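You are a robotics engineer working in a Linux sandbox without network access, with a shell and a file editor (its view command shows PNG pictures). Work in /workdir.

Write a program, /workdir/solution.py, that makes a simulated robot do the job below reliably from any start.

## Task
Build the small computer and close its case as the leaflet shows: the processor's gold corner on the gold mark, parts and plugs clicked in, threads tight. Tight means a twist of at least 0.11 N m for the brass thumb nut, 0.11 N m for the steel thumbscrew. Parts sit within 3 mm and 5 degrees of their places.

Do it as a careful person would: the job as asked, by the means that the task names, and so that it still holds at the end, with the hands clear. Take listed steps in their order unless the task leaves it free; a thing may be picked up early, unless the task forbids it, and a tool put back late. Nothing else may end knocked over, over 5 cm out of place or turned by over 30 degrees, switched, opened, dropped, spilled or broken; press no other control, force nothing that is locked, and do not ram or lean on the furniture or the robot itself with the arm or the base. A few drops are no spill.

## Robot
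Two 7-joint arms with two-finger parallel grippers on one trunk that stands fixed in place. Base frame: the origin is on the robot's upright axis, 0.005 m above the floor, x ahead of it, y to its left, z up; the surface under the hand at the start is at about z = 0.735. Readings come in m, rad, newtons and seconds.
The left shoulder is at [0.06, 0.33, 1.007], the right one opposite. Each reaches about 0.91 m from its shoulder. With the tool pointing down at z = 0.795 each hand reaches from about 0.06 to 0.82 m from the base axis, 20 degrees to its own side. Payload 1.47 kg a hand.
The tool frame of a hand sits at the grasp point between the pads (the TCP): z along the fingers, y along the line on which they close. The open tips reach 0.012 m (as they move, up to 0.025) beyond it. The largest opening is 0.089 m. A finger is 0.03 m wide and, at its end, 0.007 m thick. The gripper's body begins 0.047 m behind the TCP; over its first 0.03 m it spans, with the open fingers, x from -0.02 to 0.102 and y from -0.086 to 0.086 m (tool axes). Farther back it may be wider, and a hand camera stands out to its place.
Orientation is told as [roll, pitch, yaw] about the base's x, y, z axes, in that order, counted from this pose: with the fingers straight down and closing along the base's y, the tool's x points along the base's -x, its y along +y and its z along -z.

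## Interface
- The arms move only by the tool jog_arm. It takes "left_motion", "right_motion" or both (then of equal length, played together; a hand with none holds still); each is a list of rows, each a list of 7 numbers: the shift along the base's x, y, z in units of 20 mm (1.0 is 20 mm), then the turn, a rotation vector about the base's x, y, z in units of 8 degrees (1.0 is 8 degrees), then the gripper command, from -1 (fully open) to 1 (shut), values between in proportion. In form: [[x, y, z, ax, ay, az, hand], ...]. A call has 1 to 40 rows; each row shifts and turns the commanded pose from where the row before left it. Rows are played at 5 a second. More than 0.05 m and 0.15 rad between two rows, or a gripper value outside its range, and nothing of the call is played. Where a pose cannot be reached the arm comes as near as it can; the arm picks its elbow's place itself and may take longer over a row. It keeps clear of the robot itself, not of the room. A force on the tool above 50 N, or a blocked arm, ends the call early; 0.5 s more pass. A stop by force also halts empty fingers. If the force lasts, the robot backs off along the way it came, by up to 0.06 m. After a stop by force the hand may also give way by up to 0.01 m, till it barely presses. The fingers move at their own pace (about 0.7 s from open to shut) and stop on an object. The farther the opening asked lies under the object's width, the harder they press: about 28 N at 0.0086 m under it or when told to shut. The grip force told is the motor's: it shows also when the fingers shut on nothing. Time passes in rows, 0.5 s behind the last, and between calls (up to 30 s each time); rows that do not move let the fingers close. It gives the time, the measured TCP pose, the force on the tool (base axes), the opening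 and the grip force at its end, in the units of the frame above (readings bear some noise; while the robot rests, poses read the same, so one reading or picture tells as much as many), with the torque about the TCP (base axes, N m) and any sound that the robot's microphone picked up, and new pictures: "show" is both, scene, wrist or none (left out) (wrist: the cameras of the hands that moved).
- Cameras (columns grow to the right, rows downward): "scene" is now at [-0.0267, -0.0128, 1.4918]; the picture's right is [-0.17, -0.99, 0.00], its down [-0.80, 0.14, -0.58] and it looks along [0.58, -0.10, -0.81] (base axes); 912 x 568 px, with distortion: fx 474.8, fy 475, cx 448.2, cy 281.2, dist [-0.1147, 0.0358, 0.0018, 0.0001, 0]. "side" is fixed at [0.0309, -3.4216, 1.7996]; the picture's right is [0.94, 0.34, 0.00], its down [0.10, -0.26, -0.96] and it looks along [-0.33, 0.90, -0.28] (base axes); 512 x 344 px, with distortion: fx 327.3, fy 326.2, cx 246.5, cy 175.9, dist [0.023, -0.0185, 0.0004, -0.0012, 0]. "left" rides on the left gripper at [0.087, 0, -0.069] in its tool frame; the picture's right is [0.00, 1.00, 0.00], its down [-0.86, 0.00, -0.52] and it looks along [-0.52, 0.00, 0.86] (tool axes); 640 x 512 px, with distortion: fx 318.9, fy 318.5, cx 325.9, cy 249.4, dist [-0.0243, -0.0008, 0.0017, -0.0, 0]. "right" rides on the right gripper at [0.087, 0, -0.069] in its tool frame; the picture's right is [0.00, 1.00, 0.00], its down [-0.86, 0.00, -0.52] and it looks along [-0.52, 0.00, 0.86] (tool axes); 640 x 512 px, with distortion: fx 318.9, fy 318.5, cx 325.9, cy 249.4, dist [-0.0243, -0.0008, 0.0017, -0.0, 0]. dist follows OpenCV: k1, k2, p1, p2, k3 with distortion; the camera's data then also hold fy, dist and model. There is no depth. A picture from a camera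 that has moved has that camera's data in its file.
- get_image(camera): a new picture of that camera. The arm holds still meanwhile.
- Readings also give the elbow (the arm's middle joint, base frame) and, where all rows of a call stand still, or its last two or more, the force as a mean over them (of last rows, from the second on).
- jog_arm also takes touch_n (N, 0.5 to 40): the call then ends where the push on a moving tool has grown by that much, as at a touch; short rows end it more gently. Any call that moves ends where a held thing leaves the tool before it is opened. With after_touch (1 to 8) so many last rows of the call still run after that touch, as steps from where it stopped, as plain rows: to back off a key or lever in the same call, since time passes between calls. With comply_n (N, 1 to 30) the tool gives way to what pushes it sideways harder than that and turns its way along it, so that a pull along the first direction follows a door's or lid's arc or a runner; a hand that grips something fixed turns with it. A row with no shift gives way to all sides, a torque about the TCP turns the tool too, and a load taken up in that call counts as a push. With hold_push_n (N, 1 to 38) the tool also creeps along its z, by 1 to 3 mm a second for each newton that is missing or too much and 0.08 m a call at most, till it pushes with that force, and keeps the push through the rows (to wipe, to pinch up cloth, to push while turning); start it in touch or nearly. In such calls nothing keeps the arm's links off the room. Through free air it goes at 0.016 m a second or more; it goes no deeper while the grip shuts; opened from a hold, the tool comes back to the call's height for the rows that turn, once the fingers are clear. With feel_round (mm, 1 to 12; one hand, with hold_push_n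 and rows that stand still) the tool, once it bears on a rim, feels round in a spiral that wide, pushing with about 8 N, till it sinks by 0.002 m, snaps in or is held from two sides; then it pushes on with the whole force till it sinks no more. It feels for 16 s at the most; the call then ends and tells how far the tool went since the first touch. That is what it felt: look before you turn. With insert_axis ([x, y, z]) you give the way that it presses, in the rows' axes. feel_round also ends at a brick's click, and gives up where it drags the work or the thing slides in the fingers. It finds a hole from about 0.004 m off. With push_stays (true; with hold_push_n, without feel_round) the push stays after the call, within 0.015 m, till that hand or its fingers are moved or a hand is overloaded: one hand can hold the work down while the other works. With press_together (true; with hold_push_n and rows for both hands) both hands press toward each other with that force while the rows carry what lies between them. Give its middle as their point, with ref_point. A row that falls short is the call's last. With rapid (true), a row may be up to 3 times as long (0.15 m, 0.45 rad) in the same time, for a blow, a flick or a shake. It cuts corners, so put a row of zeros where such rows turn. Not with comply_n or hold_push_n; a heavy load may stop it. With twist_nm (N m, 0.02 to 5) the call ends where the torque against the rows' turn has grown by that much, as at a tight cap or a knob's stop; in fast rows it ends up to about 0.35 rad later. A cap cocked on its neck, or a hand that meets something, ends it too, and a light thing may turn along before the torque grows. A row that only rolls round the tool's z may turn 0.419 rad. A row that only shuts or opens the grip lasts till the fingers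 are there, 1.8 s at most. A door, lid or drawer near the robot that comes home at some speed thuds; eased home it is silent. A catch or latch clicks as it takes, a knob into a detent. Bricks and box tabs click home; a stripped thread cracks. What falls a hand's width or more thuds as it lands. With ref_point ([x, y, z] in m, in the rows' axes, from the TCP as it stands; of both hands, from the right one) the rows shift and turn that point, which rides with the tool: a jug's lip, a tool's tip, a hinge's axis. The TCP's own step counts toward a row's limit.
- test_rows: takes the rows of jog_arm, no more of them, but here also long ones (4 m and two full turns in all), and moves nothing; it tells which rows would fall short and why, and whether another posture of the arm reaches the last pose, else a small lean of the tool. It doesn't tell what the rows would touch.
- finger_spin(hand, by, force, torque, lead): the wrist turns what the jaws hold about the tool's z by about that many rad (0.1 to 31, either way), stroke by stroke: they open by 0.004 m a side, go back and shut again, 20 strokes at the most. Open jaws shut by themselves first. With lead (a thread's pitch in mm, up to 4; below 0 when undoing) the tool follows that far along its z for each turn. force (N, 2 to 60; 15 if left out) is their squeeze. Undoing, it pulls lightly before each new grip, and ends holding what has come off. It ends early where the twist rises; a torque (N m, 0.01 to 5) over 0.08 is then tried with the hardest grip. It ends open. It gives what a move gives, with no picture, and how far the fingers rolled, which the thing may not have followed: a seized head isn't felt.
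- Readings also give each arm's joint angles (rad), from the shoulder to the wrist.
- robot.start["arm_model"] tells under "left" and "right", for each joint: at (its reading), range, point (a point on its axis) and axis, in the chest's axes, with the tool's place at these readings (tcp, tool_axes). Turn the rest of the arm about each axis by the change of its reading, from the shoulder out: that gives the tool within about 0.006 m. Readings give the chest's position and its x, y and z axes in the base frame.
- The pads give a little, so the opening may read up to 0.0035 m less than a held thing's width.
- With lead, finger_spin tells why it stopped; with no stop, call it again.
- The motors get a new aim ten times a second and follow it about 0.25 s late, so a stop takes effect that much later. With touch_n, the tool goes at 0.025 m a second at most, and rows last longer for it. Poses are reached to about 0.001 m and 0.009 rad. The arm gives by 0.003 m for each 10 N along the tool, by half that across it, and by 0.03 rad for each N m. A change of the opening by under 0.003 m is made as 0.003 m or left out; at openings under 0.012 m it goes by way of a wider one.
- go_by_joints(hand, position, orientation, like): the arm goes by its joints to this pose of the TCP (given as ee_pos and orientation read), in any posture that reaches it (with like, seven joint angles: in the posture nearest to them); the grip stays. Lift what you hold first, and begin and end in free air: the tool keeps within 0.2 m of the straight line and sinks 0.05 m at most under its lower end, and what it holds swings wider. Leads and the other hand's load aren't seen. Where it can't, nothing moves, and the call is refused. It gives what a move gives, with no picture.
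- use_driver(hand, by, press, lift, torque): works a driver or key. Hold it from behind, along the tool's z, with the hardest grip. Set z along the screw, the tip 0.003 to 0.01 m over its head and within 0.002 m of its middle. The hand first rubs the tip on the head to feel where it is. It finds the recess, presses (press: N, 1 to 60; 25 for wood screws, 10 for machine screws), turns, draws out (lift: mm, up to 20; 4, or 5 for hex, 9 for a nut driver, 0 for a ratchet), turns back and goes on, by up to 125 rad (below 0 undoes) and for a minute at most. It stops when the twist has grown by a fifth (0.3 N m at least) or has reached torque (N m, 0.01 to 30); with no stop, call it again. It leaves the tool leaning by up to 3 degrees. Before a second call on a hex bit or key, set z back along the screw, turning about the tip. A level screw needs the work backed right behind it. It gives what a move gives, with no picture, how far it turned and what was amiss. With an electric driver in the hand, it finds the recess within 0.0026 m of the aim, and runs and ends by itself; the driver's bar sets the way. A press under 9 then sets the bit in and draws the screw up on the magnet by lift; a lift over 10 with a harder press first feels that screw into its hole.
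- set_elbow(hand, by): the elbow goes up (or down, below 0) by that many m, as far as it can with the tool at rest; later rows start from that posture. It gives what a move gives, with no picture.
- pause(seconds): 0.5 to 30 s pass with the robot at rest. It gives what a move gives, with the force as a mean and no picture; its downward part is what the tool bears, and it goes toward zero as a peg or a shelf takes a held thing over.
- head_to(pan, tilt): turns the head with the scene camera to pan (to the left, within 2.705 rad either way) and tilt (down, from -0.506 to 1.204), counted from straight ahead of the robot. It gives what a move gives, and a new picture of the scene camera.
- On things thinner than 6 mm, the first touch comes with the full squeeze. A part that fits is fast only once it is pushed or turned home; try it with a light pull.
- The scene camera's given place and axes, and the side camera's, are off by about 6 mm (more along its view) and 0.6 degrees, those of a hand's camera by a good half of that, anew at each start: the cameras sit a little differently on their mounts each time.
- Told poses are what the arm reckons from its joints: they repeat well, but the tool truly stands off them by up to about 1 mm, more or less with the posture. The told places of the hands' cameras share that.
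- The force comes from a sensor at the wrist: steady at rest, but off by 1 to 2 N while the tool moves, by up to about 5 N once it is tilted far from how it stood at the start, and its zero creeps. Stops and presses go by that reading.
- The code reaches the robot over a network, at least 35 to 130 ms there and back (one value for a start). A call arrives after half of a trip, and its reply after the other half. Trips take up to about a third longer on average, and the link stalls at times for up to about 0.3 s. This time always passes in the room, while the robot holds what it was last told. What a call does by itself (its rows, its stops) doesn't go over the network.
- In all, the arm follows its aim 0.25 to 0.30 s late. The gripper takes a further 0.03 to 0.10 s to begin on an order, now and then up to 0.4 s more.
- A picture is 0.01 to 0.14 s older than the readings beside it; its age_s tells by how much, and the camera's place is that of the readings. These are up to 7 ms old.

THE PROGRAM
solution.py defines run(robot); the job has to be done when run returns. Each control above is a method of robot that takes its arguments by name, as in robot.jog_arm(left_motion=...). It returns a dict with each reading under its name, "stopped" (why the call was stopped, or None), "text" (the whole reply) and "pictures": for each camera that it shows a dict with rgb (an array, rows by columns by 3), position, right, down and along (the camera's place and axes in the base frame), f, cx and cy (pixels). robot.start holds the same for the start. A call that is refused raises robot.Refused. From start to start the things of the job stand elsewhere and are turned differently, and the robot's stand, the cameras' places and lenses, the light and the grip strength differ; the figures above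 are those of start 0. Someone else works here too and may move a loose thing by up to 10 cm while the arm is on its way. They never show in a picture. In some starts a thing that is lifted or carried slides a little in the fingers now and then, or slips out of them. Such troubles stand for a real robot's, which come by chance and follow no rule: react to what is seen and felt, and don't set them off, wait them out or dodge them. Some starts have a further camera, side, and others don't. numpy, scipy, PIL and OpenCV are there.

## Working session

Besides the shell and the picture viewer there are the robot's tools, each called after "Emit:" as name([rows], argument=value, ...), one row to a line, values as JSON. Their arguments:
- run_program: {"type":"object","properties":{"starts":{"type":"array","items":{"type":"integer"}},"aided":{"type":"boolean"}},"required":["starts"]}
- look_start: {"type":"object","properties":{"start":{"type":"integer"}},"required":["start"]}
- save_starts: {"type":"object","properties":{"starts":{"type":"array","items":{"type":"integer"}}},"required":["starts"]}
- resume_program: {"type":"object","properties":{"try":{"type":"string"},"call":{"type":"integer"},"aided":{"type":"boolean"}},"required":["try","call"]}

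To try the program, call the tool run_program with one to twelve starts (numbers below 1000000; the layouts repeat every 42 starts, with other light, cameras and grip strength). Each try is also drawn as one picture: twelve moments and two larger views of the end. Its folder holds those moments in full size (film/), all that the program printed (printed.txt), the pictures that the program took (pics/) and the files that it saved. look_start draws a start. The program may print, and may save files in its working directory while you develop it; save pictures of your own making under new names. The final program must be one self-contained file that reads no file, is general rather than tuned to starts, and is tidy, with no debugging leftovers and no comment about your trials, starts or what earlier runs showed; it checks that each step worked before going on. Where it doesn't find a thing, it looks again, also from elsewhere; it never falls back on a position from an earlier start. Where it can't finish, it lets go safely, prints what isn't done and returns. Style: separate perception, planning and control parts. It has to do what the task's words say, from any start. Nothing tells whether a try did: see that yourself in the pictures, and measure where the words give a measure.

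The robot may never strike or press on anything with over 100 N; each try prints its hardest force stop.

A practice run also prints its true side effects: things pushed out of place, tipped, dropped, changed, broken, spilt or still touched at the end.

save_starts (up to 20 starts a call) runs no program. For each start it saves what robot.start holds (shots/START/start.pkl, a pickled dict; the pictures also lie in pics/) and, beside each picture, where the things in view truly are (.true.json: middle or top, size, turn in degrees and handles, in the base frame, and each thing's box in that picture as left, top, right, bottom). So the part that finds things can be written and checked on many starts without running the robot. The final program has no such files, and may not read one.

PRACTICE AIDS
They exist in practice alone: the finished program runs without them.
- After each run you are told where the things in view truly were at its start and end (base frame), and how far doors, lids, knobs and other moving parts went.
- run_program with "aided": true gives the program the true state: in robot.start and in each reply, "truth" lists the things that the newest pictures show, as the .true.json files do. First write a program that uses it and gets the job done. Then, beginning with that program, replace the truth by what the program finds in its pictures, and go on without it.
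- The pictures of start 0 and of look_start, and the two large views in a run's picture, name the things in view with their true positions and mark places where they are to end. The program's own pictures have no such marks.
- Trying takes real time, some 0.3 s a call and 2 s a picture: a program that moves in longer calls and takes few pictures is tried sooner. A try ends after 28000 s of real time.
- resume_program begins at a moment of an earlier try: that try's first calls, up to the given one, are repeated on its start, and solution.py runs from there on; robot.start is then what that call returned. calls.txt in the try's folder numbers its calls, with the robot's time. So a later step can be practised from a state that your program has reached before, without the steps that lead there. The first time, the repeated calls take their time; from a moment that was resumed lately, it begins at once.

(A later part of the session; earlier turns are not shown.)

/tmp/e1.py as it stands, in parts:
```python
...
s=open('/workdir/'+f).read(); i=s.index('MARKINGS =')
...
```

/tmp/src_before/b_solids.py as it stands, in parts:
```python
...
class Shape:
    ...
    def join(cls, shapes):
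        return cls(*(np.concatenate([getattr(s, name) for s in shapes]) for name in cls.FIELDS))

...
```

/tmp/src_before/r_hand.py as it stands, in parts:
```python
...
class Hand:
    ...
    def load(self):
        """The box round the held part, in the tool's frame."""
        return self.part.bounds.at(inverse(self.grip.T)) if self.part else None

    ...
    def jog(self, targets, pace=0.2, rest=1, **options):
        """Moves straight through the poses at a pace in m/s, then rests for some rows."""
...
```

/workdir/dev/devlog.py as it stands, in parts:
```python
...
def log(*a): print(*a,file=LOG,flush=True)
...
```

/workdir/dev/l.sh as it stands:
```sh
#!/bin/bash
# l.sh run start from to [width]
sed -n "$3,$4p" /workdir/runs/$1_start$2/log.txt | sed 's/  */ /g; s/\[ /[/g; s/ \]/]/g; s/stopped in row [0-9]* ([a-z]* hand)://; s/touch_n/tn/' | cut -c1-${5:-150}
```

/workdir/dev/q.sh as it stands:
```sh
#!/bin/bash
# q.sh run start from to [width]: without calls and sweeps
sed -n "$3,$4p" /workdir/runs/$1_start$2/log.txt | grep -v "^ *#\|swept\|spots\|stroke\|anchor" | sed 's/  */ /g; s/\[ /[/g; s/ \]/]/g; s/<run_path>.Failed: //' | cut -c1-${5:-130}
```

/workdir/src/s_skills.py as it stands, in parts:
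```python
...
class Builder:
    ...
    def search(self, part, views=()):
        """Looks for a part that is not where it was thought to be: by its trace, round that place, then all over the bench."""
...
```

View /tmp/m.png

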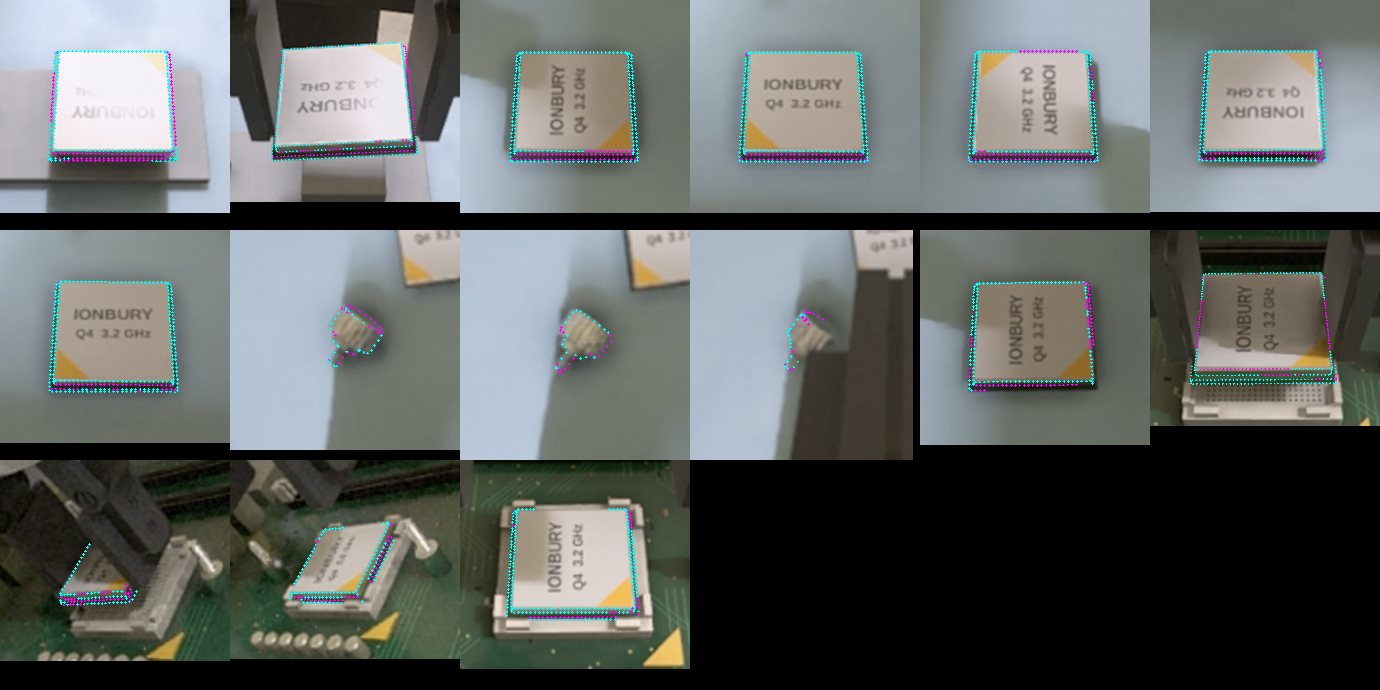

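```bash
cd /workdir && dev/l.sh 027 91 94 245 150 | grep -v "go_\|swept\|^search\|orient\|spots" | cut -c1-130; grep -m2 "^calibrate" runs/027_start91/log.txt | tail -1 | cut -c100-300; python3 -c "
import pickle;F=pickle.load(open('/workdir/known/91.pkl','rb'))[1];print(F[0].round(5))"
```

```text
PART processor cpu 72
 pick right 1 cost 0.05 width 38.0 open 55.9 [355.4 95.1 789.1 -180. 0. 9.5]
 #55 t=136.8 L jog p [458.1 2.9 847.6] err [-0.6 0.1 -0.1] F [-0.2 0.1 -0.7] w 0.0 
 #66 t=151.6 R jog p [258.4 221.6 1078.8] err [0.4 -0.1 0.2] F [0.3 0.6 -0.7] w 56.0 
 follow tray near 0.53 far 0.53 c 0.75 n 386 moved [0.59 -0.13 -0. 0. -0. -0.03]
 follow processor near 0.44 far 0.46 c 0.75 n 253 moved [0.01 0.06 -0.07 0. 0. -0.09]
 #69 t=154.2 R jog p [356.3 94.8 824.5] err [0.2 -0.2 0.4] F [-0.2 0.2 0.8] w 56.0 
 #70 t=156.8 R jog {'tn': 6} p [356.7 94.7 789.4] err [0.6 -0.3 0.3] F [0. 0. -0.1] w 56.0 
 #71 t=158.4 R jog p [357.3 94.8 791.4] err [1.2 -0.2 2.3] F [-0.2 -0.8 5.] w 0.0 
 #72 t=160.2 R jog p [357.3 95.2 791.5] err [1.2 0.2 2.4] F [0.3 0.1 0.3] w 55.6 
 #73 t=161.2 R jog {'tn': 6} p [356.4 94.6 787.4] err [0.3 -0.4 0.3] F [-0.2 0.2 0.4] w 55.6 
 #74 t=162.4 R jog p [356.5 94.7 787.8] err [0.4 -0.3 0.7] F [-0.7 -0.3 2.5] w 39.2 
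 #75 t=164.4 R jog {'tn': 14} p [356.5 94.7 817.1] err [0.4 -0.3 0.] F [0. 0.2 -0.1] w 39.2 
 follow processor near 0.57 far 0.68 c 0.87 n 310 moved [-0.13 1.23 -1.01 4.35 -0.72 -0.27]
 #80 t=172.0 R jog {'tn': 8} p [719.8 -381.3 788.5] err [0.2 0.1 0.9] F [0.1 0.2 0.1] w 39.2 
 set aside [719.8 -381.3 788.5 180. 0.1 9.4]
 #81 t=175.1 R jog {'tn': 2.5} p [720.3 -381.6 772.] err [0.7 -0.2 234.4] F [-0.4 0.3 0.9] w 39.2  TOUCH 
 #82 t=176.2 R jog p [719.6 -380.8 771.8] err [-0.7 0.8 -0.2] F [-0.2 0.3 0.2] w 52.0 
 #83 t=179.9 R jog {'tn': 7} p [720.2 -380.9 826.] err [-0.2 0.7 -1.] F [-0.2 0.1 0.2] w 52.0 
 #84 t=181.1 R jog p [720.2 -380.9 826.] err [-0.2 0.7 -1.] F [-0.2 0. 0.1] w 0.0 
 trace [([717, -382], 0.41), ([360, 97], 0.19)]
 settle processor 0.58 0.62 [-0.01 -0.01 -0.03 0. 0. -0.01] [-0.09 0.02 -1.91 1.19 0.55 -0.38]
 pick right 2 cost 1.20 width 38.0 open 55.9 [718.8 -382.3 773.4 180. 0. 99.9]
 #109 t=218.5 R jog p [399. -429.5 1130.2] err [-1. 0.5 0.2] F [0. 0.2 0.] w 56.0 
 #114 t=227.8 R jog p [718. -382. 828.8] err [-0.8 0.3 0.4] F [0.2 0.5 0.1] w 56.0 
 follow processor near 0.70 far 0.70 c 0.69 n 252 moved [0.75 0.69 0.01 0.02 0. -0.22]
 #116 t=229.0 R jog p [719.4 -381.2 808.7] err [-0.2 0.5 0.3] F [-0.1 -0.2 -0.1] w 56.0 
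 #117 t=231.6 R jog {'tn': 6} p [719.1 -381.3 773.4] err [-0.5 0.3 -0.] F [-0.4 0.2 0.3] w 56.0 
 #118 t=232.8 R jog p [719.6 -381.2 775.2] err [0. 0.4 1.8] F [-1.2 0. 4.2] w 0.0 
 #119 t=234.4 R jog p [719.4 -381.2 774.8] err [-0.2 0.4 1.4] F [-0.2 0.2 0.3] w 55.6 
 #120 t=235.4 R jog {'tn': 6} p [719.6 -381.4 773.1] err [0. 0.2 1.7] F [0.3 0.5 2.1] w 56.0 
 #121 t=236.6 R jog p [719.8 -381.8 775.2] err [0.2 -0.2 3.8] F [-1.5 -0.2 6.1] w 0.0 
 #122 t=238.4 R jog p [719.6 -381.9 775.1] err [0. -0.3 3.7] F [0.1 -0.2 0.3] w 56.0 
 #123 t=241.6 R jog {'tn': 7} p [719.5 -381.5 826.6] err [-0.1 0.2 0.2] F [-0.1 0. 0.3] w 56.0 
FAILED <run_path>.Failed: the fingers missed it
PART processor cpu 81
 #124 t=243.2 R jog p [719.5 -381.4 845.4] err [-0.1 0.3 -1.] F [-0.6 0.3 0.1] w 56.0 
 #125 t=244.4 R jog p [719.7 -381.5 845.6] err [0.1 0.2 -0.8] F [-0.3 0.3 0.1] w 0.0 
 trace [([750, -376], 0.41), ([363, 100], 0.2)]
 settle processor 0.65 0.65 [0. 0. -0. 0. 0. 0.] [-0.1 -0.05 0. -0.9 2.13 -0.]
 pick right 0 cost 2.07 width 38.0 open 55.9 [753.1 -377.6 773.5 -180. 0. -170.8]
 #150 t=283.1 R jog p [399.4 -429.7 1130.4] err [-0.6 0.3 0.4] F [-0.3 -0.2 0.2] w 55.6 
 follow processor near 0.73 far 0.74 c 0.81 n 253 moved [-0.28 0.37 0.19 0. 0. -0.22]
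 #155 t=293.4 R jog p [752.1 -377.1 808.9] err [-0.7 0.1 0.2] F [-0.3 0. 0.3] w 55.6 
 #156 t=296.0 R jog {'tn': 6} p [751.9 -376.8 773.7] err [-0.9 0.4 0.] F [-0.4 0. 0.4] w 55.6 
 #157 t=298.0 R jog p [752.4 -376.8 775.5] err [-0.4 0.4 1.8] F [-0.3 0.6 3.5] w 0.0 
 #158 t=299.2 R jog p [752. -377.4 773.8] err [-0.8 -0.2 0.1] F [0. -0.1 0.1] w 56.3 
 #159 t=300.2 R jog {'tn': 6} p [752.6 -377.4 772.8] err [-0.2 -0.2 1.1] F [0. -0.2 2.1] w 56.3 
 #160 t=301.6 R jog p [752.8 -376.4 775.3] err [0. 0.8 3.6] F [-0.5 0.3 6.2] w 0.0 
 #161 t=303.9 R jog p [752.2 -376.4 775.2] err [-0.6 0.8 3.5] F [-0.3 0.3 0.5] w 56.0 
 #162 t=307.0 R jog {'tn': 7} p [752.1 -377. 827.] err [-0.7 0.2 0.3] F [-0.3 0.2 0.5] w 56.0 
FAILED <run_path>.Failed: the fingers missed it
PART processor cpu 89
 #163 t=308.2 R jog p [752.1 -377. 826.8] err [-0.7 0.2 0.1] F [-0.2 0. 0.5] w 0.0 
 trace [([750, -358], 0.41), ([360, 97], 0.19)]
 settle processor 0.66 0.65 [0.01 0. -0.03 0. 0. -0.03] [-0.09 -0.01 -0.1 0.47 2.47 -0.02]
 pick right 3 cost 3.19 width 38.0 open 55.9 [750.3 -357.7 773.4 180. 0. -80.8]
 #188 t=348.0 R jog p [400.4 -430.1 1130.5] err [0.4 -0.1 0.5] F [0.2 0. 0.4] w 56.0 
 follow processor near 0.67 far 0.67 c 0.92 n 253 moved [0.08 -0.77 -0.13 -0.01 -0.01 0.03]
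 #193 t=356.5 R jog p [750.6 -358.7 808.7] err [0.2 -0.2 0.4] F [0.2 0. 0.1] w 56.0 
 #194 t=359.1 R jog {'tn': 6} p [750.8 -358.4 773.4] err [0.4 0.1 0.1] F [0.1 0.2 0.4] w 56.0 
 #195 t=360.6 R jog p [751.2 -358.7 775.6] err [0.8 -0.2 2.3] F [-0.7 -0.2 4.1] w 0.0 
 #196 t=361.8 R jog p [750.5 -358.3 773.1] err [0.1 0.2 -0.2] F [-0.2 0.3 1.6] w 56.3 
 #197 t=362.9 R jog {'tn': 6} p [751.2 -358.7 772.9] err [0.8 -0.2 1.6] F [0.1 0.8 2.1] w 56.3 
 #198 t=364.2 R jog p [751.4 -359.4 775.4] err [1. -0.9 4.1] F [-1.1 -0.2 6.] w 0.0 
 #199 t=365.9 R jog p [751.3 -359.6 775.4] err [0.9 -1.1 4.1] F [0. -0.1 0.4] w 55.6 
 #200 t=368.9 R jog {'tn': 7} p [750.6 -358.9 826.9] err [0.2 -0.4 0.6] F [0.2 -0.1 0.7] w 55.6 
FAILED <run_path>.Failed: the fingers missed it
PART processor cpu 98
 #201 t=370.1 R jog p [750.5 -358.8 826.7] err [0.1 -0.3 0.4] F [0.1 -0.1 0.8] w 0.0 
0.67 0.58 0.59] touch [-0.49  0.26] rms 0.75 [ 0.17 -0.06  0.05  0.5  -0.01  0.12  0.6  -0.43 -1.92  5.64 -0.91 -3.03  2.12  4.14 -5.9  -0.03  5.72 -0.46]
[[ 9.9144e-01 -1.3056e-01  2.1000e-04  5.4112e-01]
 [ 1.3056e-01  9.9144e-01 -5.6000e-04 -2.1610e-02]
 [-1.3000e-04  5.8000e-04  1.0000e+00  7.4689e-01]
 [ 0.0000e+00  0.0000e+00  0.0000e+00  1.0000e+00]]
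```

```bash
cd /workdir && dev/q.sh 027 92 92 760 170 | grep -v "^search\|orient\|trace" | cut -c1-130 | head -70
```

```text
PART processor cpu 69
 pick right 1 cost 0.04 width 38.0 open 55.9 [488.9 135.2 782.4 180. -0. -13.6]
 follow tray near 0.63 far 0.63 c 0.76 n 380 moved [-0.05 0.32 -0. 0. -0. -0.05]
 follow processor near 0.62 far 0.66 c 0.81 n 261 moved [0.16 0.01 0.22 -0.01 0.01 0.1]
 follow processor near 0.67 far 0.67 c 0.84 n 318 moved [-0.37 0.54 0.37 0.06 0.44 0.]
 set aside [351.9 -453.9 781.7 179.9 -0. 76.5]
 settle processor 0.76 0.76 [-0. 0.01 -0.01 0. 0. -0.03] [0.01 0.07 0.07 0.19 0.49 0.03]
 pick right 2 cost 2.87 width 38.0 open 55.9 [351.6 -454.1 766.7 180. 0. 166.6]
 follow processor near 0.78 far 0.78 c 0.61 n 261 moved [-0.27 0.15 0.24 0. 0.01 -0.25]
 seat cost 0.17 open 50.7 [648.7 42. 788.3 180. 0. 75.9]
FAILED it slipped out of the fingers
PART processor cpu 79
 settle processor 0.57 0.60 [-0.2 0.42 -0.17 -0.05 0.05 0.16] [-0.22 0.18 -1.15 0.24 3.51 -0.14]
 pick right 14 cost 5.96 width 40.0 open 57.9 [490.2 -8.2 775.6 164.2 0. -13.2]
 follow processor near 0.53 far 0.57 c 0.16 n 88 moved [0.4 -0.13 0.77 -0.01 -0.26 0.37]
 follow processor near 0.75 far 0.78 c 0.23 n 257 moved [-0.89 -0.17 1.07 -2.39 1.68 1.13]
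 hand over 1 cost 2.77 + 1.79 [610.6 53.1 893. 136.5 -77.5 134.1] [609.3 102.4 903.9 99.2 -7.8 -1.2]
 follow processor near 0.83 far 0.83 c 0.18 n 249 moved [1.09 0.18 -0.13 0.41 -0.07 -0.55]
 follow processor near 0.79 far 0.79 c 0.87 n 258 moved [0.08 0.45 -0.44 -0.45 -0.28 -0.14]
FAILED the fingers missed it
PART processor cpu 91
 follow processor near 0.51 far 0.68 c 0.16 n 250 moved [1.8 -0.34 -4.16 -1.01 -16.97 0.9]
 hand over 0 cost 2.84 + 2.44 [648.1 172.1 919.4 92. -5.6 179.5] [638.4 219. 921. -106.3 83.1 164.1]
 follow processor near 0.68 far 0.75 c 0.16 n 240 moved [2.52 0.89 -2.9 -1.03 2.06 -1.82]
 follow processor near 0.46 far 0.54 c 0.93 n 267 moved [0.7 -1.91 -2.95 -0.74 -0.14 -0.19]
 follow processor near 0.49 far 0.50 c 0.47 n 300 moved [0.61 0.11 0.72 0.62 -1.94 -0.3]
FAILED it slipped out of the fingers
PART processor cpu 94
 settle processor 0.83 0.83 [0. 0. -0.01 0. -0. 0.] [0.03 -0.04 -0.13 -0.74 -0.38 -0.03]
 pick left 14 cost 4.64 width 40.0 open 57.9 [673.2 231.1 764.4 180. 0. -29.4]
 follow processor near 0.58 far 0.59 c 0.24 n 143 moved [-0.22 -0.08 0.03 -0. -0. -0.01]
 follow processor near 0.50 far 0.55 c 0.21 n 226 moved [-2.13 0.43 1.56 -0.03 -0.38 -0.64]
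 hand over 0 cost 2.81 + 2.56 [640. 218.8 929.8 90. -2. 0.2] [638.4 171.5 930.2 -90.4 88.6 -0.7]
 follow processor near 0.52 far 0.74 c 0.27 n 204 moved [4.57 1.31 -6.48 1.34 3.88 1.42]
 follow processor near 0.63 far 0.77 c 0.54 n 238 moved [0.97 -3.68 -5.01 -1.54 -0.01 -0.81]
 follow processor near 0.50 far 0.50 c 0.18 n 287 moved [-0.36 -0.62 1.47 0.44 -0.7 -0.18]
 set aside [352.1 -454.3 782.1 179.9 0. 114.4]
 settle processor 0.74 0.74 [0. -0. -0.04 0. 0. -0.] [-0.3 -0.06 -0.36 -0.45 3.4 -0.09]
 pick right 0 cost 3.72 width 38.0 open 55.9 [350.1 -449.1 766.6 -180. 0. -155.7]
 follow processor near 0.73 far 0.73 c 0.53 n 261 moved [-0.79 -0.19 0.31 0. 0.01 0.05]
 seat cost 0.02 open 55.9 [648.9 42.1 788.2 -180. 0. 165.9]
 watch 
 follow processor near 0.42 far 0.62 c 0.69 n 419 moved [2.22 0.33 5.58 -1.07 -15.77 0.05]
 over seat [1.3 -0.12 5.99 1.09 -15.83 -0.24]
FAILED the processor is held otherwise than it seemed
PART processor cpu 116
 follow processor near 0.66 far 0.66 c 0.72 n 326 moved [-0.5 0.11 0.16 -0.01 -0.51 0.05]
 set aside [351.2 -454.6 792.7 -179.8 0. 67.6]
 settle processor 0.73 0.82 [-0. 0.01 -0.06 0. 0. 0.01] [-0.08 -0.67 -0.53 -3.64 -0.49 0.19]
 pick right 3 cost 4.91 width 38.0 open 55.9 [351. -454.8 766.1 179.5 3.6 158.]
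 follow processor near 0.64 far 0.67 c 0.57 n 230 moved [0.99 -0.64 0.25 0.01 -0. -0.1]
 seat cost 0.17 open 50.7 [648.8 42.9 789.4 -180. -0.3 -104.1]
FAILED it slipped out of the fingers
PART processor cpu 126
 settle processor 0.68 0.69 [0. 0. 0.01 0. -0. 0.01] [0.02 -0. -0.12 1.09 -0.37 0.07]
 pick right 0 cost 0.34 width 17.4 open 35.3 [607.4 -379.8 893.1 180. -0. -5.5]
 follow hood near 0.52 far 0.52 c 0.69 n 749 moved [-0.5 0.02 0.14 -0. 0.04 -0.05]
 pick right 14 cost 6.91 width 40.0 open 57.9 [723.3 -241.6 768.9 180. -24.2 101.9]
 follow processor near 0.63 far 0.64 c 0.51 n 112 moved [0.19 0.18 0.08 -0. 0. 0.04]
 follow processor near 0.75 far 0.76 c 0.31 n 171 moved [-0.51 0.31 0.9 0.12 -0.98 0.15]
 hand over 1 cost 2.77 + 1.13 [638.8 169.4 912.1 -178.2 77.4 -88.2] [638.4 218.5 925.3 102.6 -0.3 -0.1]
 follow processor near 0.72 far 0.73 c 0.14 n 186 moved [0.81 0.46 -0.2 0.29 0.57 0.02]
 follow processor near 0.68 far 0.69 c 0.89 n 260 moved [-0.38 -0.54 -0.13 0.34 -0.45 0.05]
FAILED the fingers missed it
PART processor cpu 142
 follow processor near 0.88 far 0.95 c 0.15 n 187 moved [1.61 -0.32 2. -0.84 -11.06 -0.33]
 hand over 1 cost 2.77 + 1.95 [641.5 169.4 895.3 -114. 51.9 -29.7] [634.2 218. 906.1 107.6 -34.3 0.3]
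 follow processor near 0.80 far 0.84 c 0.12 n 187 moved [0.12 0.38 -0.28 -0.13 -0.39 0.04]
 follow processor near 0.63 far 0.64 c 0.90 n 255 moved [0.57 -0.7 -0.71 -0.14 0.31 0.42]
FAILED the fingers missed it
```

```bash
cd /workdir && cat > dev/t_proc.py <<'E'
import glob,re,sys
for f in sorted(glob.glob('/workdir/runs/0*/log.txt')):
    L=[re.sub(r'\s+',' ',l).replace('[ ','[') for l in open(f)]
    try: a=next(i for i,l in enumerate(L) if l.startswith('PART processor'))
    except StopIteration: continue
    t=[re.search(r'touch \[[^]]*\]',l).group(0) for l in L[:a] if l.startswith('calibrate')][-1:]
    tf=[re.search(r'([LR]) jog.*F \[\S+ \S+ (\S+) ?\]',l).groups() for l in L[:a] if 'TOUCH' in l]
    out=[]; 
    for l in L[a+1:]:
        if l.startswith('PART') or 'set aside' in l: break
        if ' pick ' in l: out.append(' '.join(l.split()[1:3]))
        m=re.search(r'jog p .*err \[\S+ \S+ (\S+) ?\] F \[\S+ \S+ (\S+) ?\] w (\S+)',l)
        if m and out and "tn': 6" in prev: out.append('close e%s F%s w%s'%m.groups())
        m=re.search(r'follow processor.*moved \[\S+ \S+ (\S+) (\S+) (\S+)',l)
        if m: out.append('z%s(%s %s)'%m.groups() if any('close' in o for o in out) else 'z'+m.group(1))
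        m=re.search(r'down\? \[\S+ \S+ (\S+)',l)
        if m: out.append('down '+m.group(1)); break
        prev=l
    if out: print(f.split('/')[-2].replace('_start',':'),*t,*[a+b for a,b in tf],*out)
E
python3 dev/t_proc.py | cut -c1-170 | tail -45
```

```text
Traceback (most recent call last):
  File "/workdir/dev/t_proc.py", line 6, in <module>
    t=[re.search(r'touch \[[^]]*\]',l).group(0) for l in L[:a] if l.startswith('calibrate')][-1:]
       ^^^^^^^^^^^^^^^^^^^^^^^^^^^^^^^^^^^^^
AttributeError: 'NoneType' object has no attribute 'group'
```

```bash
cd /workdir && sed -i "s/if l.startswith('calibrate')\]/if l.startswith('calibrate') and 'touch' in l]/" dev/t_proc.py && python3 dev/t_proc.py | sed 's/touch //;s/pick //' | cut -c1-150 | tail -48
```

```text
012:1 right 1 z-0.07 z0.16 down 1.01
012:2 left 1 z0.14 z0.23 down 1.5
014:0 right 1 z-0.13 z0.38 down 1.56
014:1 right 1 z-0.06 z-0.26 down 1.45
014:6 right 0 z0.15 z0.44 down 1.44
014:7 right 1 z0.11 z0.21 down 1.46
017:1 right 1 z0.05 z0.25
017:8 right 1 z0.12 z-0.21 down 2.13
018:22 [-0.3 -0.67] R0. L0.4 left 0 z-0.2 z0.03 down 2.07
018:23 [-0.21 0.39] R0.2 L0.5 right 0 z-0.17 z0.48 down 0.79
018:24 [-0.04 0.03] R0.7 L0.5 right 0 z-0.13 z0.35 down 1.72
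018:25 [-0.24 -0.35] R0.2 L0.5 right 0 z0.01 z0.2 down 1.64
018:26 [-0.73 0.09] R0.6 L0.1 right 1 z-0.1 z-0.35 down 1.62
018:27 [0.04 -0.35] R-0.2 L0.3 right 1 z0.06 z-0.92 z0.25 down 3.15
018:28 [-0.16 0.07] R0.6 L0.4 right 0 z0.11 z0.75 down 0.92
018:29 [-0.27 -0.48] R0.7 L0.1 left 1 z0.22
018:30 [-0.45 -0.02] R0.7 L0.3 right 0 z-0.14 z0.28 down 1.65
018:31 [-0.13 -0.45] R0.4 L0. right 1 z-0.17 z-0.31 down 1.78
020:24 right 0 z-0.12 right 0 z-0.1 z0.46 down 1.69
020:26 right 1 z-0.15 right 8 z-0.1 z0.15 z-0.06
020:27 right 1 z-0.2 right 8 z0.63 right 0 z0.4 z0.61 down 1.81
020:29 left 1 z0.29 left 1 z0.25 z0.08 down 1.49
025:66 [0.2 0.1] R0.1 L0. right 0 z-0.09 z1.4
025:67 [0.11 -0.61] R0.1 L0. right 0 z0.03 z0.69 down 1.04
025:68 [-0.15 -0.73] R0.4 L0.1 right 1 z-0.14 z0.05 down 1.03
025:69 [-0.92 -0.57] R0.5 L0.2 right 1 z-0.03 z-0.08 down 1.9
025:70 [-0.21 0.48] R0.3 L0.7 right 0 z0. z-0.08 down 1.43
025:71 [0.13 0.05] R0.4 L0.3 left 1 z0.42 z0.3 down 1.46
025:72 [-0.42 -0.6 ] R0.3 L0.1 right 0 z-0.07 z0.27 down 1.44
025:73 [0.21 -0.12] R0.1 L0.1 right 1 z0.06 z-0.64 down 2.1
025:84 [-0.25 0.01] R-0.5 L0.1 right 1 z0.09 z-0.08
025:85 [-0.14 0.61] R0.2 L0.1 right 1 z-0.09 z-0.18 down 2.09
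025:86 [-0.87 -0.26] R0.2 L0.5 left 1 z0.24 z-0.4 down 2.02
025:87 [-0.43 -0.57] R0.3 L0.5 right 1 z-0.09 z-0.11
026:84 right 1 z-0.13 right 2 z1.87 right 1 z1.11 left 4 z0.82 z0.9 down 3.14
026:87 right 1 z-0.18 z-0.13 down 1.96
027:88 [0.32 0.15] R0.1 L0.5 right 1 z0.22 z-0.29 down 1.85
027:89 [-1.39 -1.21] R0.2 L0.4 right 1 z0.07 z-0.15 down 2.2
027:90 [0.36 0.62] R0.6 L-0.3 right 0 z-0.24 z0.24 down 1.74
027:91 [-0.49 0.26] R0.5 L0.3 right 1 z-0.07 z-1.01
027:92 [0.11 -0.03] R0.5 L0.4 right 1 z0.22 z0.37
027:93 [0.02 -0.11] R-0.1 L0.6 right 1 z0.53 z0.31 down 1.69
027:94 [0.55 0.65] R0.5 L0. right 0 z0.4 z0.57 down 1.4
027:95 [0.33 0.76] R0. L0. right 1 z0.17
027:96 [0.77 -1.06] R0.2 L0.7 right 1 z0.17
027:97 [0.56 0.06] R0.6 L0.5 right 1 z-0.08 z-0.51 down 1.78
027:98 [-0.61 -0.74] R0.3 L0.4 right 0 z-0.19 z1.1
027:99 [0.68 1.25] R0.2 L0.9 right 1 z0.21 z0.38 down 1.34
```

```bash
cd /workdir && sed -i "s/\"tn': 6\" in prev/\"_n': 6\" in prev/" dev/t_proc.py && python3 dev/t_proc.py | sed 's/touch \[[^]]*\]//;s/pick //;s/ [RL]-\?[0-9]\.[0-9]\?//g;s/close //g' | cut -c1-130 | tail -42; dev/l.sh 027 92 108 120 130;  dev/l.sh 027 95 112 125 130
```

```text
017:1 right 1 z0.05 e-0.3 F0.3 w37.5 z0.25(0.4 -0.58)
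017:8 right 1 z0.12 e0.7 F0.8 w37.6 z-0.21(0.03 -0.13) down 2.13
018:22  left 0 z-0.2 e0. F0.1 w37.5 z0.03(0.16 -1.1) down 2.07
018:23  right 0 z-0.17 e0.4 F0.5 w37.5 z0.48(0.13 -1.4) down 0.79
018:24  right 0 z-0.13 e-0.2 F0.4 w37.6 z0.35(0.1 -1.12) down 1.72
018:25  right 0 z0.01 e0.1 F0.1 w37.7 z0.2(0.94 -1.59) down 1.64
018:26  right 1 z-0.1 e-0.1 F0.5 w37.6 z-0.35(0.08 -0.57) down 1.62
018:27  right 1 z0.06 e0.7 F2. w37.7 z-0.92(-0.15 2.96) z0.25(-0.27 0.08) down 3.15
018:28  right 0 z0.11 e-0.3 F-0.1 w37.7 z0.75(0.44 -1.17) down 0.92
018:29  left 1 z0.22 e-0.1 F0.2 w37.6
018:30  right 0 z-0.14 e-0.1 F0.3 w37.4 z0.28(0.38 -1.06) down 1.65
018:31  right 1 z-0.17 e0.4 F0.6 w37.6 z-0.31(-0.25 -0.78) down 1.78
020:24 right 0 z-0.12 e-0.2 F0. w37.6 right 0 z-0.1(-0.01 0.02) e-0.3 F0.1 w37.6 z0.46(0.07 -1.41) down 1.69
020:26 right 1 z-0.15 e0.1 F0.3 w37.6 right 8 z-0.1(-1.27 1.05) e0.4 F0.1 w40.0 z0.15(0.19 0.59) z-0.06(0.71 0.22) e-0.2 F-0.6 w0.
020:27 right 1 z-0.2 e0. F0.6 w37.7 right 8 z0.63(-4.35 2.12) right 0 z0.4(-0.68 0.95) e-0.2 F-0.3 w37.7 z0.61(0.32 -2.21) down 1.
020:29 left 1 z0.29 e0.2 F0.3 w37.6 left 1 z0.25(-0. 0.01) e0. F0.4 w37.6 z0.08(-0.11 -0.54) down 1.49
025:66  right 0 z-0.09 e-0.3 F0.1 w37.6 z1.4(0.28 -1.31)
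025:67  right 0 z0.03 e0.2 F-0.1 w37.7 z0.69(0.16 -1.66) down 1.04
025:68  right 1 z-0.14 e0.3 F0.2 w37.7 z0.05(-0.03 -0.6) down 1.03
025:69  right 1 z-0.03 e0.2 F0.5 w37.7 z-0.08(-0.08 -0.73) down 1.9
025:70  right 0 z0. e0.1 F0.1 w37.6 z-0.08(0.05 -0.83) down 1.43
025:71  left 1 z0.42 e-0. F0.4 w37.6 z0.3(-0.29 -0.28) down 1.46
025:72  right 0 z-0.07 e0.3 F2.3 w37.5 z0.27(0.2 -1.29) down 1.44
025:73  right 1 z0.06 e0.5 F0. w37.6 z-0.64(0.08 -0.45) down 2.1
025:84  right 1 z0.09 e-0.3 F-0.4 w37.7 z-0.08(0.08 -0.24)
025:85  right 1 z-0.09 e-0.2 F0.3 w37.5 z-0.18(-0.01 -0.31) down 2.09
025:86  left 1 z0.24 e0.1 F0. w37.6 z-0.4(0.12 -0.62) down 2.02
025:87  right 1 z-0.09 e-0.2 F0.3 w37.7 z-0.11(0.12 -0.51)
026:84 right 1 z-0.13 e0.2 F0. w37.7 right 2 z1.87(1.31 -0.43) e2.1 F3.1 w0.0 e4.1 F7.5 w0.0 right 1 z1.11(-0.61 -0.08) e0.8 F1.6 
026:87 right 1 z-0.18 e-0.1 F0.4 w37.9 z-0.13(-0.15 -0.13) down 1.96
027:88  right 1 z0.22 e0.6 F2.5 w37.5 z-0.29(0.16 -0.61) down 1.85
027:89  right 1 z0.07 e0.2 F0.2 w37.6 z-0.15(0.21 -0.43) down 2.2
027:90  right 0 z-0.24 e0.1 F0.3 w37.6 z0.24(-0.59 -0.84) down 1.74
027:91  right 1 z-0.07 e2.3 F5. w0.0 e0.7 F2.5 w39.2 z-1.01(4.35 -0.72)
027:92  right 1 z0.22 e-0.2 F0.4 w37.8 z0.37(0.06 0.44)
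027:93  right 1 z0.53 e-0. F-0.2 w37.6 z0.31(-0.05 -0.24) down 1.69
027:94  right 0 z0.4 e-0.2 F-0.1 w37.6 z0.57(0.06 -1.39) down 1.4
027:95  right 1 z0.17 e2.4 F3. w0.0 e6.8 F7.6 w0.0
027:96  right 1 z0.17 e0.2 F1.4 w37.4
027:97  right 1 z-0.08 e0.4 F0.2 w37.7 z-0.51(0.12 -0.71) down 1.78
027:98  right 0 z-0.19 e-0.2 F0.2 w37.6 z1.1(-0.02 -1.48)
027:99  right 1 z0.21 e-0.1 F0.1 w37.6 z0.38(0.37 -0.69) down 1.34
 #71 t=164.6 R jog {'tn': 6} p [489.1 134.9 782.3] err [-0.1 -0.6 -0.3] F [-0.2 0.3 0.5] w 56.0 
 #72 t=166.2 R jog p [489. 134.9 782.4] err [-0.2 -0.6 -0.2] F [0.1 0.2 0.4] w 37.8 
 #73 t=168.4 R jog {'tn': 14} p [489. 135.6 812.4] err [-0.2 0.1 -0.2] F [-0.4 0.3 0.1] w 37.8 
 follow processor near 0.67 far 0.67 c 0.84 n 318 moved [-0.37 0.54 0.37 0.06 0.44 0.]
 orient processor [2.11 0. 0. 0.] [11.48 0. 0. 0.]
 #75 t=170.5 R go_ p [488.5 136.3 893.1] err [-0.3 0.6 0.5] F [-0.4 -0.1 -0.3] w 37.8 q [0.81 0.62 0.03 1.38 -0.02 1.13 1.08]
 #76 t=171.8 R go_ p [620.3 56.2 930.6] err [-0.2 -0.2 -0.] F [-0.1 0.1 -0.3] w 37.8 q [0.83 0.57 -0.17 1.48 -0.38 0.86 1.08]
 #77 t=173.1 R go_ p [703. -11.2 990.7] err [-0.4 0.4 0.5] F [-0.2 -0.2 -0.2] w 37.8 q [0.85 0.52 -0.36 1.57 -0.73 0.59 1.1]
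 #78 t=174.4 R go_ p [739.6 -68.2 1033.1] err [0.3 -0.6 -0.2] F [-0.2 -0.1 0.] w 37.8 q [0.85 0.47 -0.54 1.66 -1.1 0.32 1.11]
 #79 t=175.7 R go_ p [736.5 -125.2 1039.8] err [0.3 -0.4 -0.3] F [-0.1 0. 0.] w 37.8 q [0.83 0.41 -0.68 1.75 -1.48 0.06 1.13]
 #80 t=176.9 R go_ p [696.7 -196. 1013.1] err [0. 0.7 0.2] F [-0.1 0.2 -0.4] w 37.8 q [0.88 0.35 -0.91 1.87 -1.73 -0.21 1.04]
 #81 t=179.2 R go_ p [618.5 -284.4 970.8] err [0.8 0.7 0.4] F [-0.1 0.1 0.1] w 37.8 q [0.91 0.31 -1.11 1.94 -2.17 -0.48 1.13]
 #82 t=180.9 R go_ p [351.7 -454.1 931.8] err [0.2 0.2 0.1] F [-0.2 0.1 0.] w 37.8 q [0.94 0.24 -1.51 2.11 -2.86 -1.03 1.13]
 #69 t=159.7 R go_ p [409.7 166. 836.] err [0.2 0.1 1.1] F [0. -0.2 0.2] w 56.0 q [0.87 0.59 0.11 1.6 -0.08 0.94 1.09]
 follow tray near 0.57 far 0.57 c 0.69 n 377 moved [0.19 -0.98 0. -0. 0. -0.09]
 follow processor near 0.48 far 0.57 c 0.71 n 252 moved [0.14 0.12 0.17 0. 0.01 -0.03]
 orient processor [2.23 0. 0. 0.] [8.3 0. 0. 0.]
 #71 t=160.9 R jog p [409.9 164.6 816.1] err [-0.1 -0.5 1.] F [-0.2 -0.3 -0.3] w 56.0 
 #72 t=163.4 R jog {'tn': 6} p [410.1 165.4 780.4] err [0.2 0.4 0.3] F [0. -0.8 0.5] w 56.0 
 #73 t=164.6 R jog p [410.2 165.2 782.5] err [0.3 0.2 2.4] F [0.4 0.1 3.] w 0.0 
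 #74 t=165.8 R jog p [409.6 164.5 780.1] err [-0.3 -0.5 0.] F [0.2 -0.4 -0.1] w 56.3 
 #75 t=166.8 R jog {'tn': 6} p [409.8 164.8 777.8] err [-0.1 -0.2 -0.3] F [-0.3 -0.4 0.] w 56.0 
 #76 t=167.9 R jog p [411.5 167. 784.9] err [1.6 2. 6.8] F [0. 0.1 7.6] w 0.0 
 #77 t=169.5 R jog p [411.5 166.9 785.2] err [1.6 1.9 7.1] F [0.2 -0.2 0.2] w 55.7 
 #78 t=172.5 R jog {'tn': 7} p [409.5 165. 833.9] err [-0.5 -0.1 0.8] F [-0.2 -0.4 0.2] w 55.7 
FAILED <run_path>.Failed: the fingers missed it
PART processor cpu 77
```

```bash
cd /workdir && dev/l.sh 027 91 360 385 130 | grep -A2 "'tn': 6"; dev/l.sh 027 92 195 760 130 | grep -A1 "'tn': 6\|hand over\|FAILED\|set aside" | grep -v "go_\|^--\|^PART" | cut -c1-120; dev/q.sh 027 92 679 800 130 | grep -v "^search\|orient\|trace" | head -24
```

```text
 #318 t=559.5 R jog {'tn': 6} p [704.9 -344.7 771.3] err [0.2 -0.2 0.] F [-0.3 0. 0.3] w 56.0 
 #319 t=561.0 R jog p [705.3 -344.7 772.3] err [0.6 -0.2 1.] F [0.1 -0.8 2.9] w 37.6 
 #320 t=563.0 R jog {'tn': 14} p [705.5 -344.4 801.1] err [0.8 0.1 -0.2] F [0.1 0. -0.2] w 37.6 
 #152 t=308.3 R jog {'tn': 6} p [490.9 -8.8 777.] err [0.4 -0.4 0.7] F [-0.4 0.3 0.5] w 57.9 
 #153 t=310.2 R jog p [490.9 -8.7 777.1] err [0.4 -0.3 0.8] F [-0.2 0.2 0.3] w 40.0 
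 hand over 1 cost 2.77 + 1.79 [610.6 53.1 893. 136.5 -77.5 134.1] [609.3 102.4 903.9 99.2 -7.8 -1.2]
 #156 t=315.3 R jog p [490.5 -8.7 846.5] err [0. -0.3 0.2] F [0. 0.2 -0.1] w 40.0 
 #167 t=332.5 L jog {'tn': 6} p [609.3 102.4 905.5] err [-0.1 -0.1 0.3] F [-0.3 -0.3 -0.2] w 55.7 
 #168 t=333.8 L jog p [609.7 103.9 904.8] err [0.3 1.4 -0.4] F [-0.5 2. -1.3] w 0.0 
 #170 t=336.3 L jog {'tn': 6} p [609.9 100.2 905.5] err [0.6 -0.4 0.7] F [-0.4 -0.2 -0.1] w 56.0 
 #171 t=337.8 L jog p [610.5 102.7 904.1] err [1.2 2.1 -0.7] F [-0.3 2.9 -0.1] w 0.0 
FAILED <run_path>.Failed: the fingers missed it
 hand over 0 cost 2.84 + 2.44 [648.1 172.1 919.4 92. -5.6 179.5] [638.4 219. 921. -106.3 83.1 164.1]
 #189 t=369.2 L jog {'tn': 6} p [637.3 217.7 921.9] err [0.4 -0.6 -0.1] F [0.1 -0.3 0.] w 56.0 
 #190 t=370.9 L jog p [637.3 218.1 922.2] err [0.4 -0.2 0.2] F [0.8 1.1 -0.2] w 38.1 
FAILED <run_path>.Failed: it slipped out of the fingers
 #222 t=425.5 L jog {'tn': 6} p [672.2 231.1 764.3] err [-0.7 0.1 -0.1] F [0.2 0. 0.3] w 57.9 
 #223 t=427.3 L jog p [672.2 231.1 764.9] err [-0.7 0.1 0.5] F [-0.1 0.3 0.3] w 40.0 
 hand over 0 cost 2.81 + 2.56 [640. 218.8 929.8 90. -2. 0.2] [638.4 171.5 930.2 -90.4 88.6 -0.7]
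 #226 t=431.9 L jog p [672.9 231.1 824.9] err [-0. 0.1 0.5] F [0.2 0.2 -0.1] w 40.0 
 #236 t=447.0 R jog {'tn': 6} p [640.5 172.8 929.6] err [0.2 0.6 0.3] F [0.3 0.1 0.5] w 56.0 
 #237 t=448.9 R jog p [640.7 172.7 929.6] err [0.4 0.5 0.3] F [-1.2 -0.8 0.6] w 37.8 
 set aside [352.1 -454.3 782.1 179.9 0. 114.4]
 #251 t=474.8 R jog {'tn': 2.5} p [352.4 -454.3 767.3] err [0.8 0.1 234.9] F [-0.3 0.1 0.5] w 37.8  TOUCH 
 #289 t=550.9 R jog {'tn': 6} p [349.5 -449.4 766.9] err [0.2 -0.1 -0.] F [0.3 0. 0.4] w 56.0 
 #290 t=552.9 R jog p [349.6 -449.4 767.] err [0.3 -0.1 0.1] F [0.2 0.2 0.5] w 37.8 
FAILED <run_path>.Failed: the processor is held otherwise than it seemed
 set aside [351.2 -454.6 792.7 -179.8 0. 67.6]
 #320 t=606.0 R jog {'tn': 2.5} p [351.7 -454.7 775.8] err [0.2 -0.4 233.] F [0.2 0.1 -0.1] w 37.1  TOUCH 
 #358 t=680.3 R jog {'tn': 6} p [351.9 -455.5 766.3] err [-0.1 -0.1 -0.] F [0.1 0.2 0.8] w 56.0 
 #359 t=682.2 R jog p [352.3 -456.1 767.7] err [0.3 -0.7 1.4] F [-0.3 0.6 5.4] w 37.8 
FAILED <run_path>.Failed: it slipped out of the fingers
 #387 t=732.9 R jog {'tn': 6} p [607.3 -380. 893.2] err [0.4 -0.2 -0.] F [-0.1 0.3 0.5] w 34.9 
 #388 t=734.0 R jog p [607.3 -380. 893.3] err [0.4 -0.2 0.1] F [-0.4 0.4 0.5] w 17.6 
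 #409 t=771.8 R jog {'tn': 6} p [723.5 -241.1 768.8] err [-0. 0.3 -0.2] F [0.1 0.2 0.9] w 57.9 
 #410 t=773.7 R jog p [723.7 -241.1 769.1] err [0.2 0.3 0.1] F [0.2 0.3 0.7] w 40.0 
 hand over 1 cost 2.77 + 1.13 [638.8 169.4 912.1 -178.2 77.4 -88.2] [638.4 218.5 925.3 102.6 -0.3 -0.1]
 #413 t=778.4 R jog p [724.3 -241. 889.7] err [0.8 0.4 0.7] F [0. 0.2 0.6] w 40.0 
 #424 t=796.9 L jog {'tn': 6} p [638.6 218.5 925.2] err [-0.1 0. 0.5] F [0.4 0.1 -0.3] w 56.0 
 #425 t=798.7 L jog p [639.2 219.9 925.5] err [0.5 1.4 0.8] F [0.8 2.3 0.8] w 0.0 
 #427 t=801.4 L jog {'tn': 6} p [638.9 216.8 925.1] err [0.2 0.3 0.8] F [0. 0. -0.3] w 56.0 
 #428 t=803.5 L jog p [639.3 217.9 926.8] err [0.6 1.4 2.5] F [0. 2.3 3.4] w 0.0 
FAILED <run_path>.Failed: the fingers missed it
 hand over 1 cost 2.77 + 1.95 [641.5 169.4 895.3 -114. 51.9 -29.7] [634.2 218. 906.1 107.6 -34.3 0.3]
 #440 t=823.9 L jog {'tn': 6} p [635.3 218.1 906.8] err [0.9 0.2 0.1] F [0.4 0.2 -0.2] w 56.3 
 #441 t=825.4 L jog p [635.3 220.1 906.1] err [0.9 2.2 -0.6] F [0.2 2.6 -0.5] w 0.0 
 #443 t=827.9 L jog {'tn': 6} p [635.2 216.2 906.3] err [0.4 0.3 0.1] F [0.5 -0.2 -0.1] w 56.0 
 #444 t=829.2 L jog p [633.6 215.6 908.8] err [-1.2 -0.3 2.6] F [-6.8 1.4 7.5] w 9.9 
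FAILED <run_path>.Failed: the fingers missed it
 hand over 1 cost 2.77 + 2.38 [613.7 53.6 923.7 -115.1 51.6 -31.2] [604.8 101.5 936.5 108.6 -34.2 0.3]
 #456 t=849.0 L jog {'tn': 6} p [605.5 100.3 937.7] err [0.3 0.2 -0.6] F [0.2 -0.1 0.] w 56.3 
 #457 t=850.3 L jog p [607.5 106.1 936.8] err [2.3 6. -1.5] F [1.2 4.8 -0.2] w 7.0 
 #459 t=852.7 L jog {'tn': 6} p [605.7 98.7 937.5] err [0.1 0.5 -0.2] F [0.3 0.1 -0.1] w 55.7 
 #460 t=854.3 L jog p [608.4 103.4 934.6] err [2.8 5.2 -3.1] F [7.1 2.1 -0.4] w 5.1 
FAILED <run_path>.Failed: the fingers missed it
 set aside [737.2 -272.9 789.7 -179.7 0. 41.]
 #470 t=878.1 R jog {'tn': 2.5} p [737.7 -272.9 783.3] err [0.4 -0. 243.5] F [0.6 0. 1.3] w 40.0  TOUCH 
 #503 t=931.4 R jog {'tn': 6} p [732.3 -277.7 764.2] err [-0.5 -0.2 -0.1] F [0.4 0.3 0.8] w 57.9 
 #504 t=932.7 R jog p [732.8 -277.6 764.8] err [0. -0.1 0.5] F [0. 0.8 2.] w 40.0 
 hand over 1 cost 2.81 + 3.57 [638.6 171.3 928.8 157.9 89.1 -112.1] [638.4 219.1 930.5 -90.8 -0.2 -180.]
 #507 t=937.8 R jog p [731.9 -278.1 854.] err [-0.9 -0.6 -0.3] F [0.4 0. 0.1] w 40.0 
 #519 t=956.0 L jog {'tn': 6} p [637.5 216.9 930.6] err [-0.2 -0.3 0.3] F [-0.1 -0.2 0.1] w 55.7 
 #520 t=957.5 L jog p [636.9 218.7 929.3] err [-0.8 1.5 -1.] F [-0.3 2.2 -1.1] w 0.0 
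 #522 t=960.2 L jog {'tn': 6} p [637.3 214.6 930.6] err [-0.4 -0.7 0.5] F [0.3 -0.3 -0.2] w 56.0 
 #523 t=961.5 L jog p [637.5 217.5 930.1] err [-0.2 2.2 0.] F [0. 3.1 0.6] w 0.0 
FAILED <run_path>.Failed: the fingers missed it
 hand over 1 cost 2.77 + 3.58 [608.1 49.2 956.5 132.1 84.4 -138.1] [609.2 102.7 961.8 -93.8 -3.7 -179.7]
 #536 t=985.2 L jog {'tn': 6} p [609.2 93.6 956.8] err [0.3 0.4 1.1] F [0. -0.3 -0.1] w 56.0 
 #537 t=986.8 L jog p [609.9 95.5 955.5] err [1. 2.3 -0.2] F [-0.3 2.7 0.4] w 0.0 
 #539 t=989.3 L jog {'tn': 6} p [609.6 91.2 956.3] err [0.7 0. 0.7] F [0.3 -0.5 0.] w 56.0 
 #540 t=991.1 L jog p [609.6 91.4 956.1] err [0.7 0.2 0.5] F [0. -0.6 0.1] w 39.0 
 set aside [767.4 214.8 782.2 -179.9 -0.1 98.2]
 #549 t=1006.5 L jog {'tn': 2.5} p [768.1 214.3 766.5] err [1.1 -0.3 234.2] F [0.3 -0.4 0.6] w 39.0  TOUCH 
 #574 t=1050.7 L jog {'tn': 6} p [768.8 216.9 767.5] err [0.1 0.2 0.7] F [0. -0.1 0.1] w 56.0 
 #575 t=1052.7 L jog p [768.8 217.1 769.4] err [0.1 0.4 2.6] F [-0.7 0.2 3.4] w 0.0 
 #577 t=1055.5 L jog {'tn': 6} p [769.3 217. 766.7] err [0.6 0.3 1.9] F [0.8 -0.3 2.3] w 56.3 
 #578 t=1057.1 L jog p [769.7 216.4 769.2] err [1. -0.3 4.4] F [-0.4 0.3 5.5] w 0.0 
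FAILED <run_path>.Failed: the fingers missed it
 #603 t=1104.1 L jog {'tn': 6} p [735.7 211.4 766.7] err [-0.5 0.1 -0.2] F [0.4 0.2 -0.5] w 55.7 
 #604 t=1105.4 L jog p [735.7 211.3 767.] err [-0.5 -0. 0.1] F [0.5 -0.1 -0.6] w 37.8 
 #636 t=1155.7 L jog {'tn': 6} p [610.6 315.6 785.5] err [-0.4 0.4 0.1] F [0.5 0.1 -0.6] w 75.5 
 #637 t=1157.8 L jog p [610.9 315.7 785.8] err [-0.1 0.5 0.4] F [0.5 -0.1 1.3] w 57.9 
FAILED the fingers missed it
PART processor cpu 172
 settle processor 0.69 0.71 [0. 0.01 -0.05 0. 0. -0.01] [0. 0.17 -1.22 0.37 -1.38 -0.13]
 pick left 1 cost 2.08 width 38.0 open 55.9 [736.1 211.2 766.6 -180. 0. -171.4]
 follow processor near 0.68 far 0.68 c 0.87 n 253 moved [0.13 0.09 0.33 -0. 0.01 -0.31]
 seat cost 0.02 open 55.9 [649.1 42.1 788.2 180. 0.2 -14.1]
 watch 
 follow processor near 0.68 far 0.68 c 0.66 n 377 moved [0.21 0.47 0.91 0.31 -0.77 -0.01]
 over seat [0.03 0.1 10.27 0.28 0.97 0.08]
 down? [0.15 -0.12 0.97 -0. 0.05 0.08]
 FELT processor [0.15 -0.12 0.97 -0. 0.05 0.08]
 follow processor near 0.64 far 0.64 c 0.80 n 373 moved [0.1 0.06 0.18 0.26 0.19 0.05]
 RESULT processor [0.07 0.09 0.18 0.21 0.25 0.05]
PART cooler cpu 182
 pick left 0 cost 0.04 width 58.0 open 75.9 [611.8 315.3 785.5 180. 0. -16.1]
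 follow cooler near 0.66 far 0.66 c 0.66 n 351 moved [-0.8 -0.07 -0.17 0. -0.06 0.11]
 seat cost 0.02 open 75.9 [648.2 42. 813. 180. -0.2 -14.1]
 watch 
 follow cooler near 0.49 far 0.49 c 0.57 n 707 moved [0.35 0.15 -0.4 0.08 -0.02 -0.01]
 over seat [-0.6 0.24 20.55 -0.03 -0.06 -0.01]
 down? [0.59 0.02 -0.05 -0.15 -0.17 -0.01]
 FELT cooler [0.59 0.02 -0.05 -0.15 -0.17 -0.01]
 follow cooler near 0.58 far 0.58 c 0.59 n 640 moved [-0.21 -0.09 0.1 -0.01 -0.09 -0.18]
 RESULT cooler [0.15 0.14 0.1 -0.01 0.09 -0.18]
```

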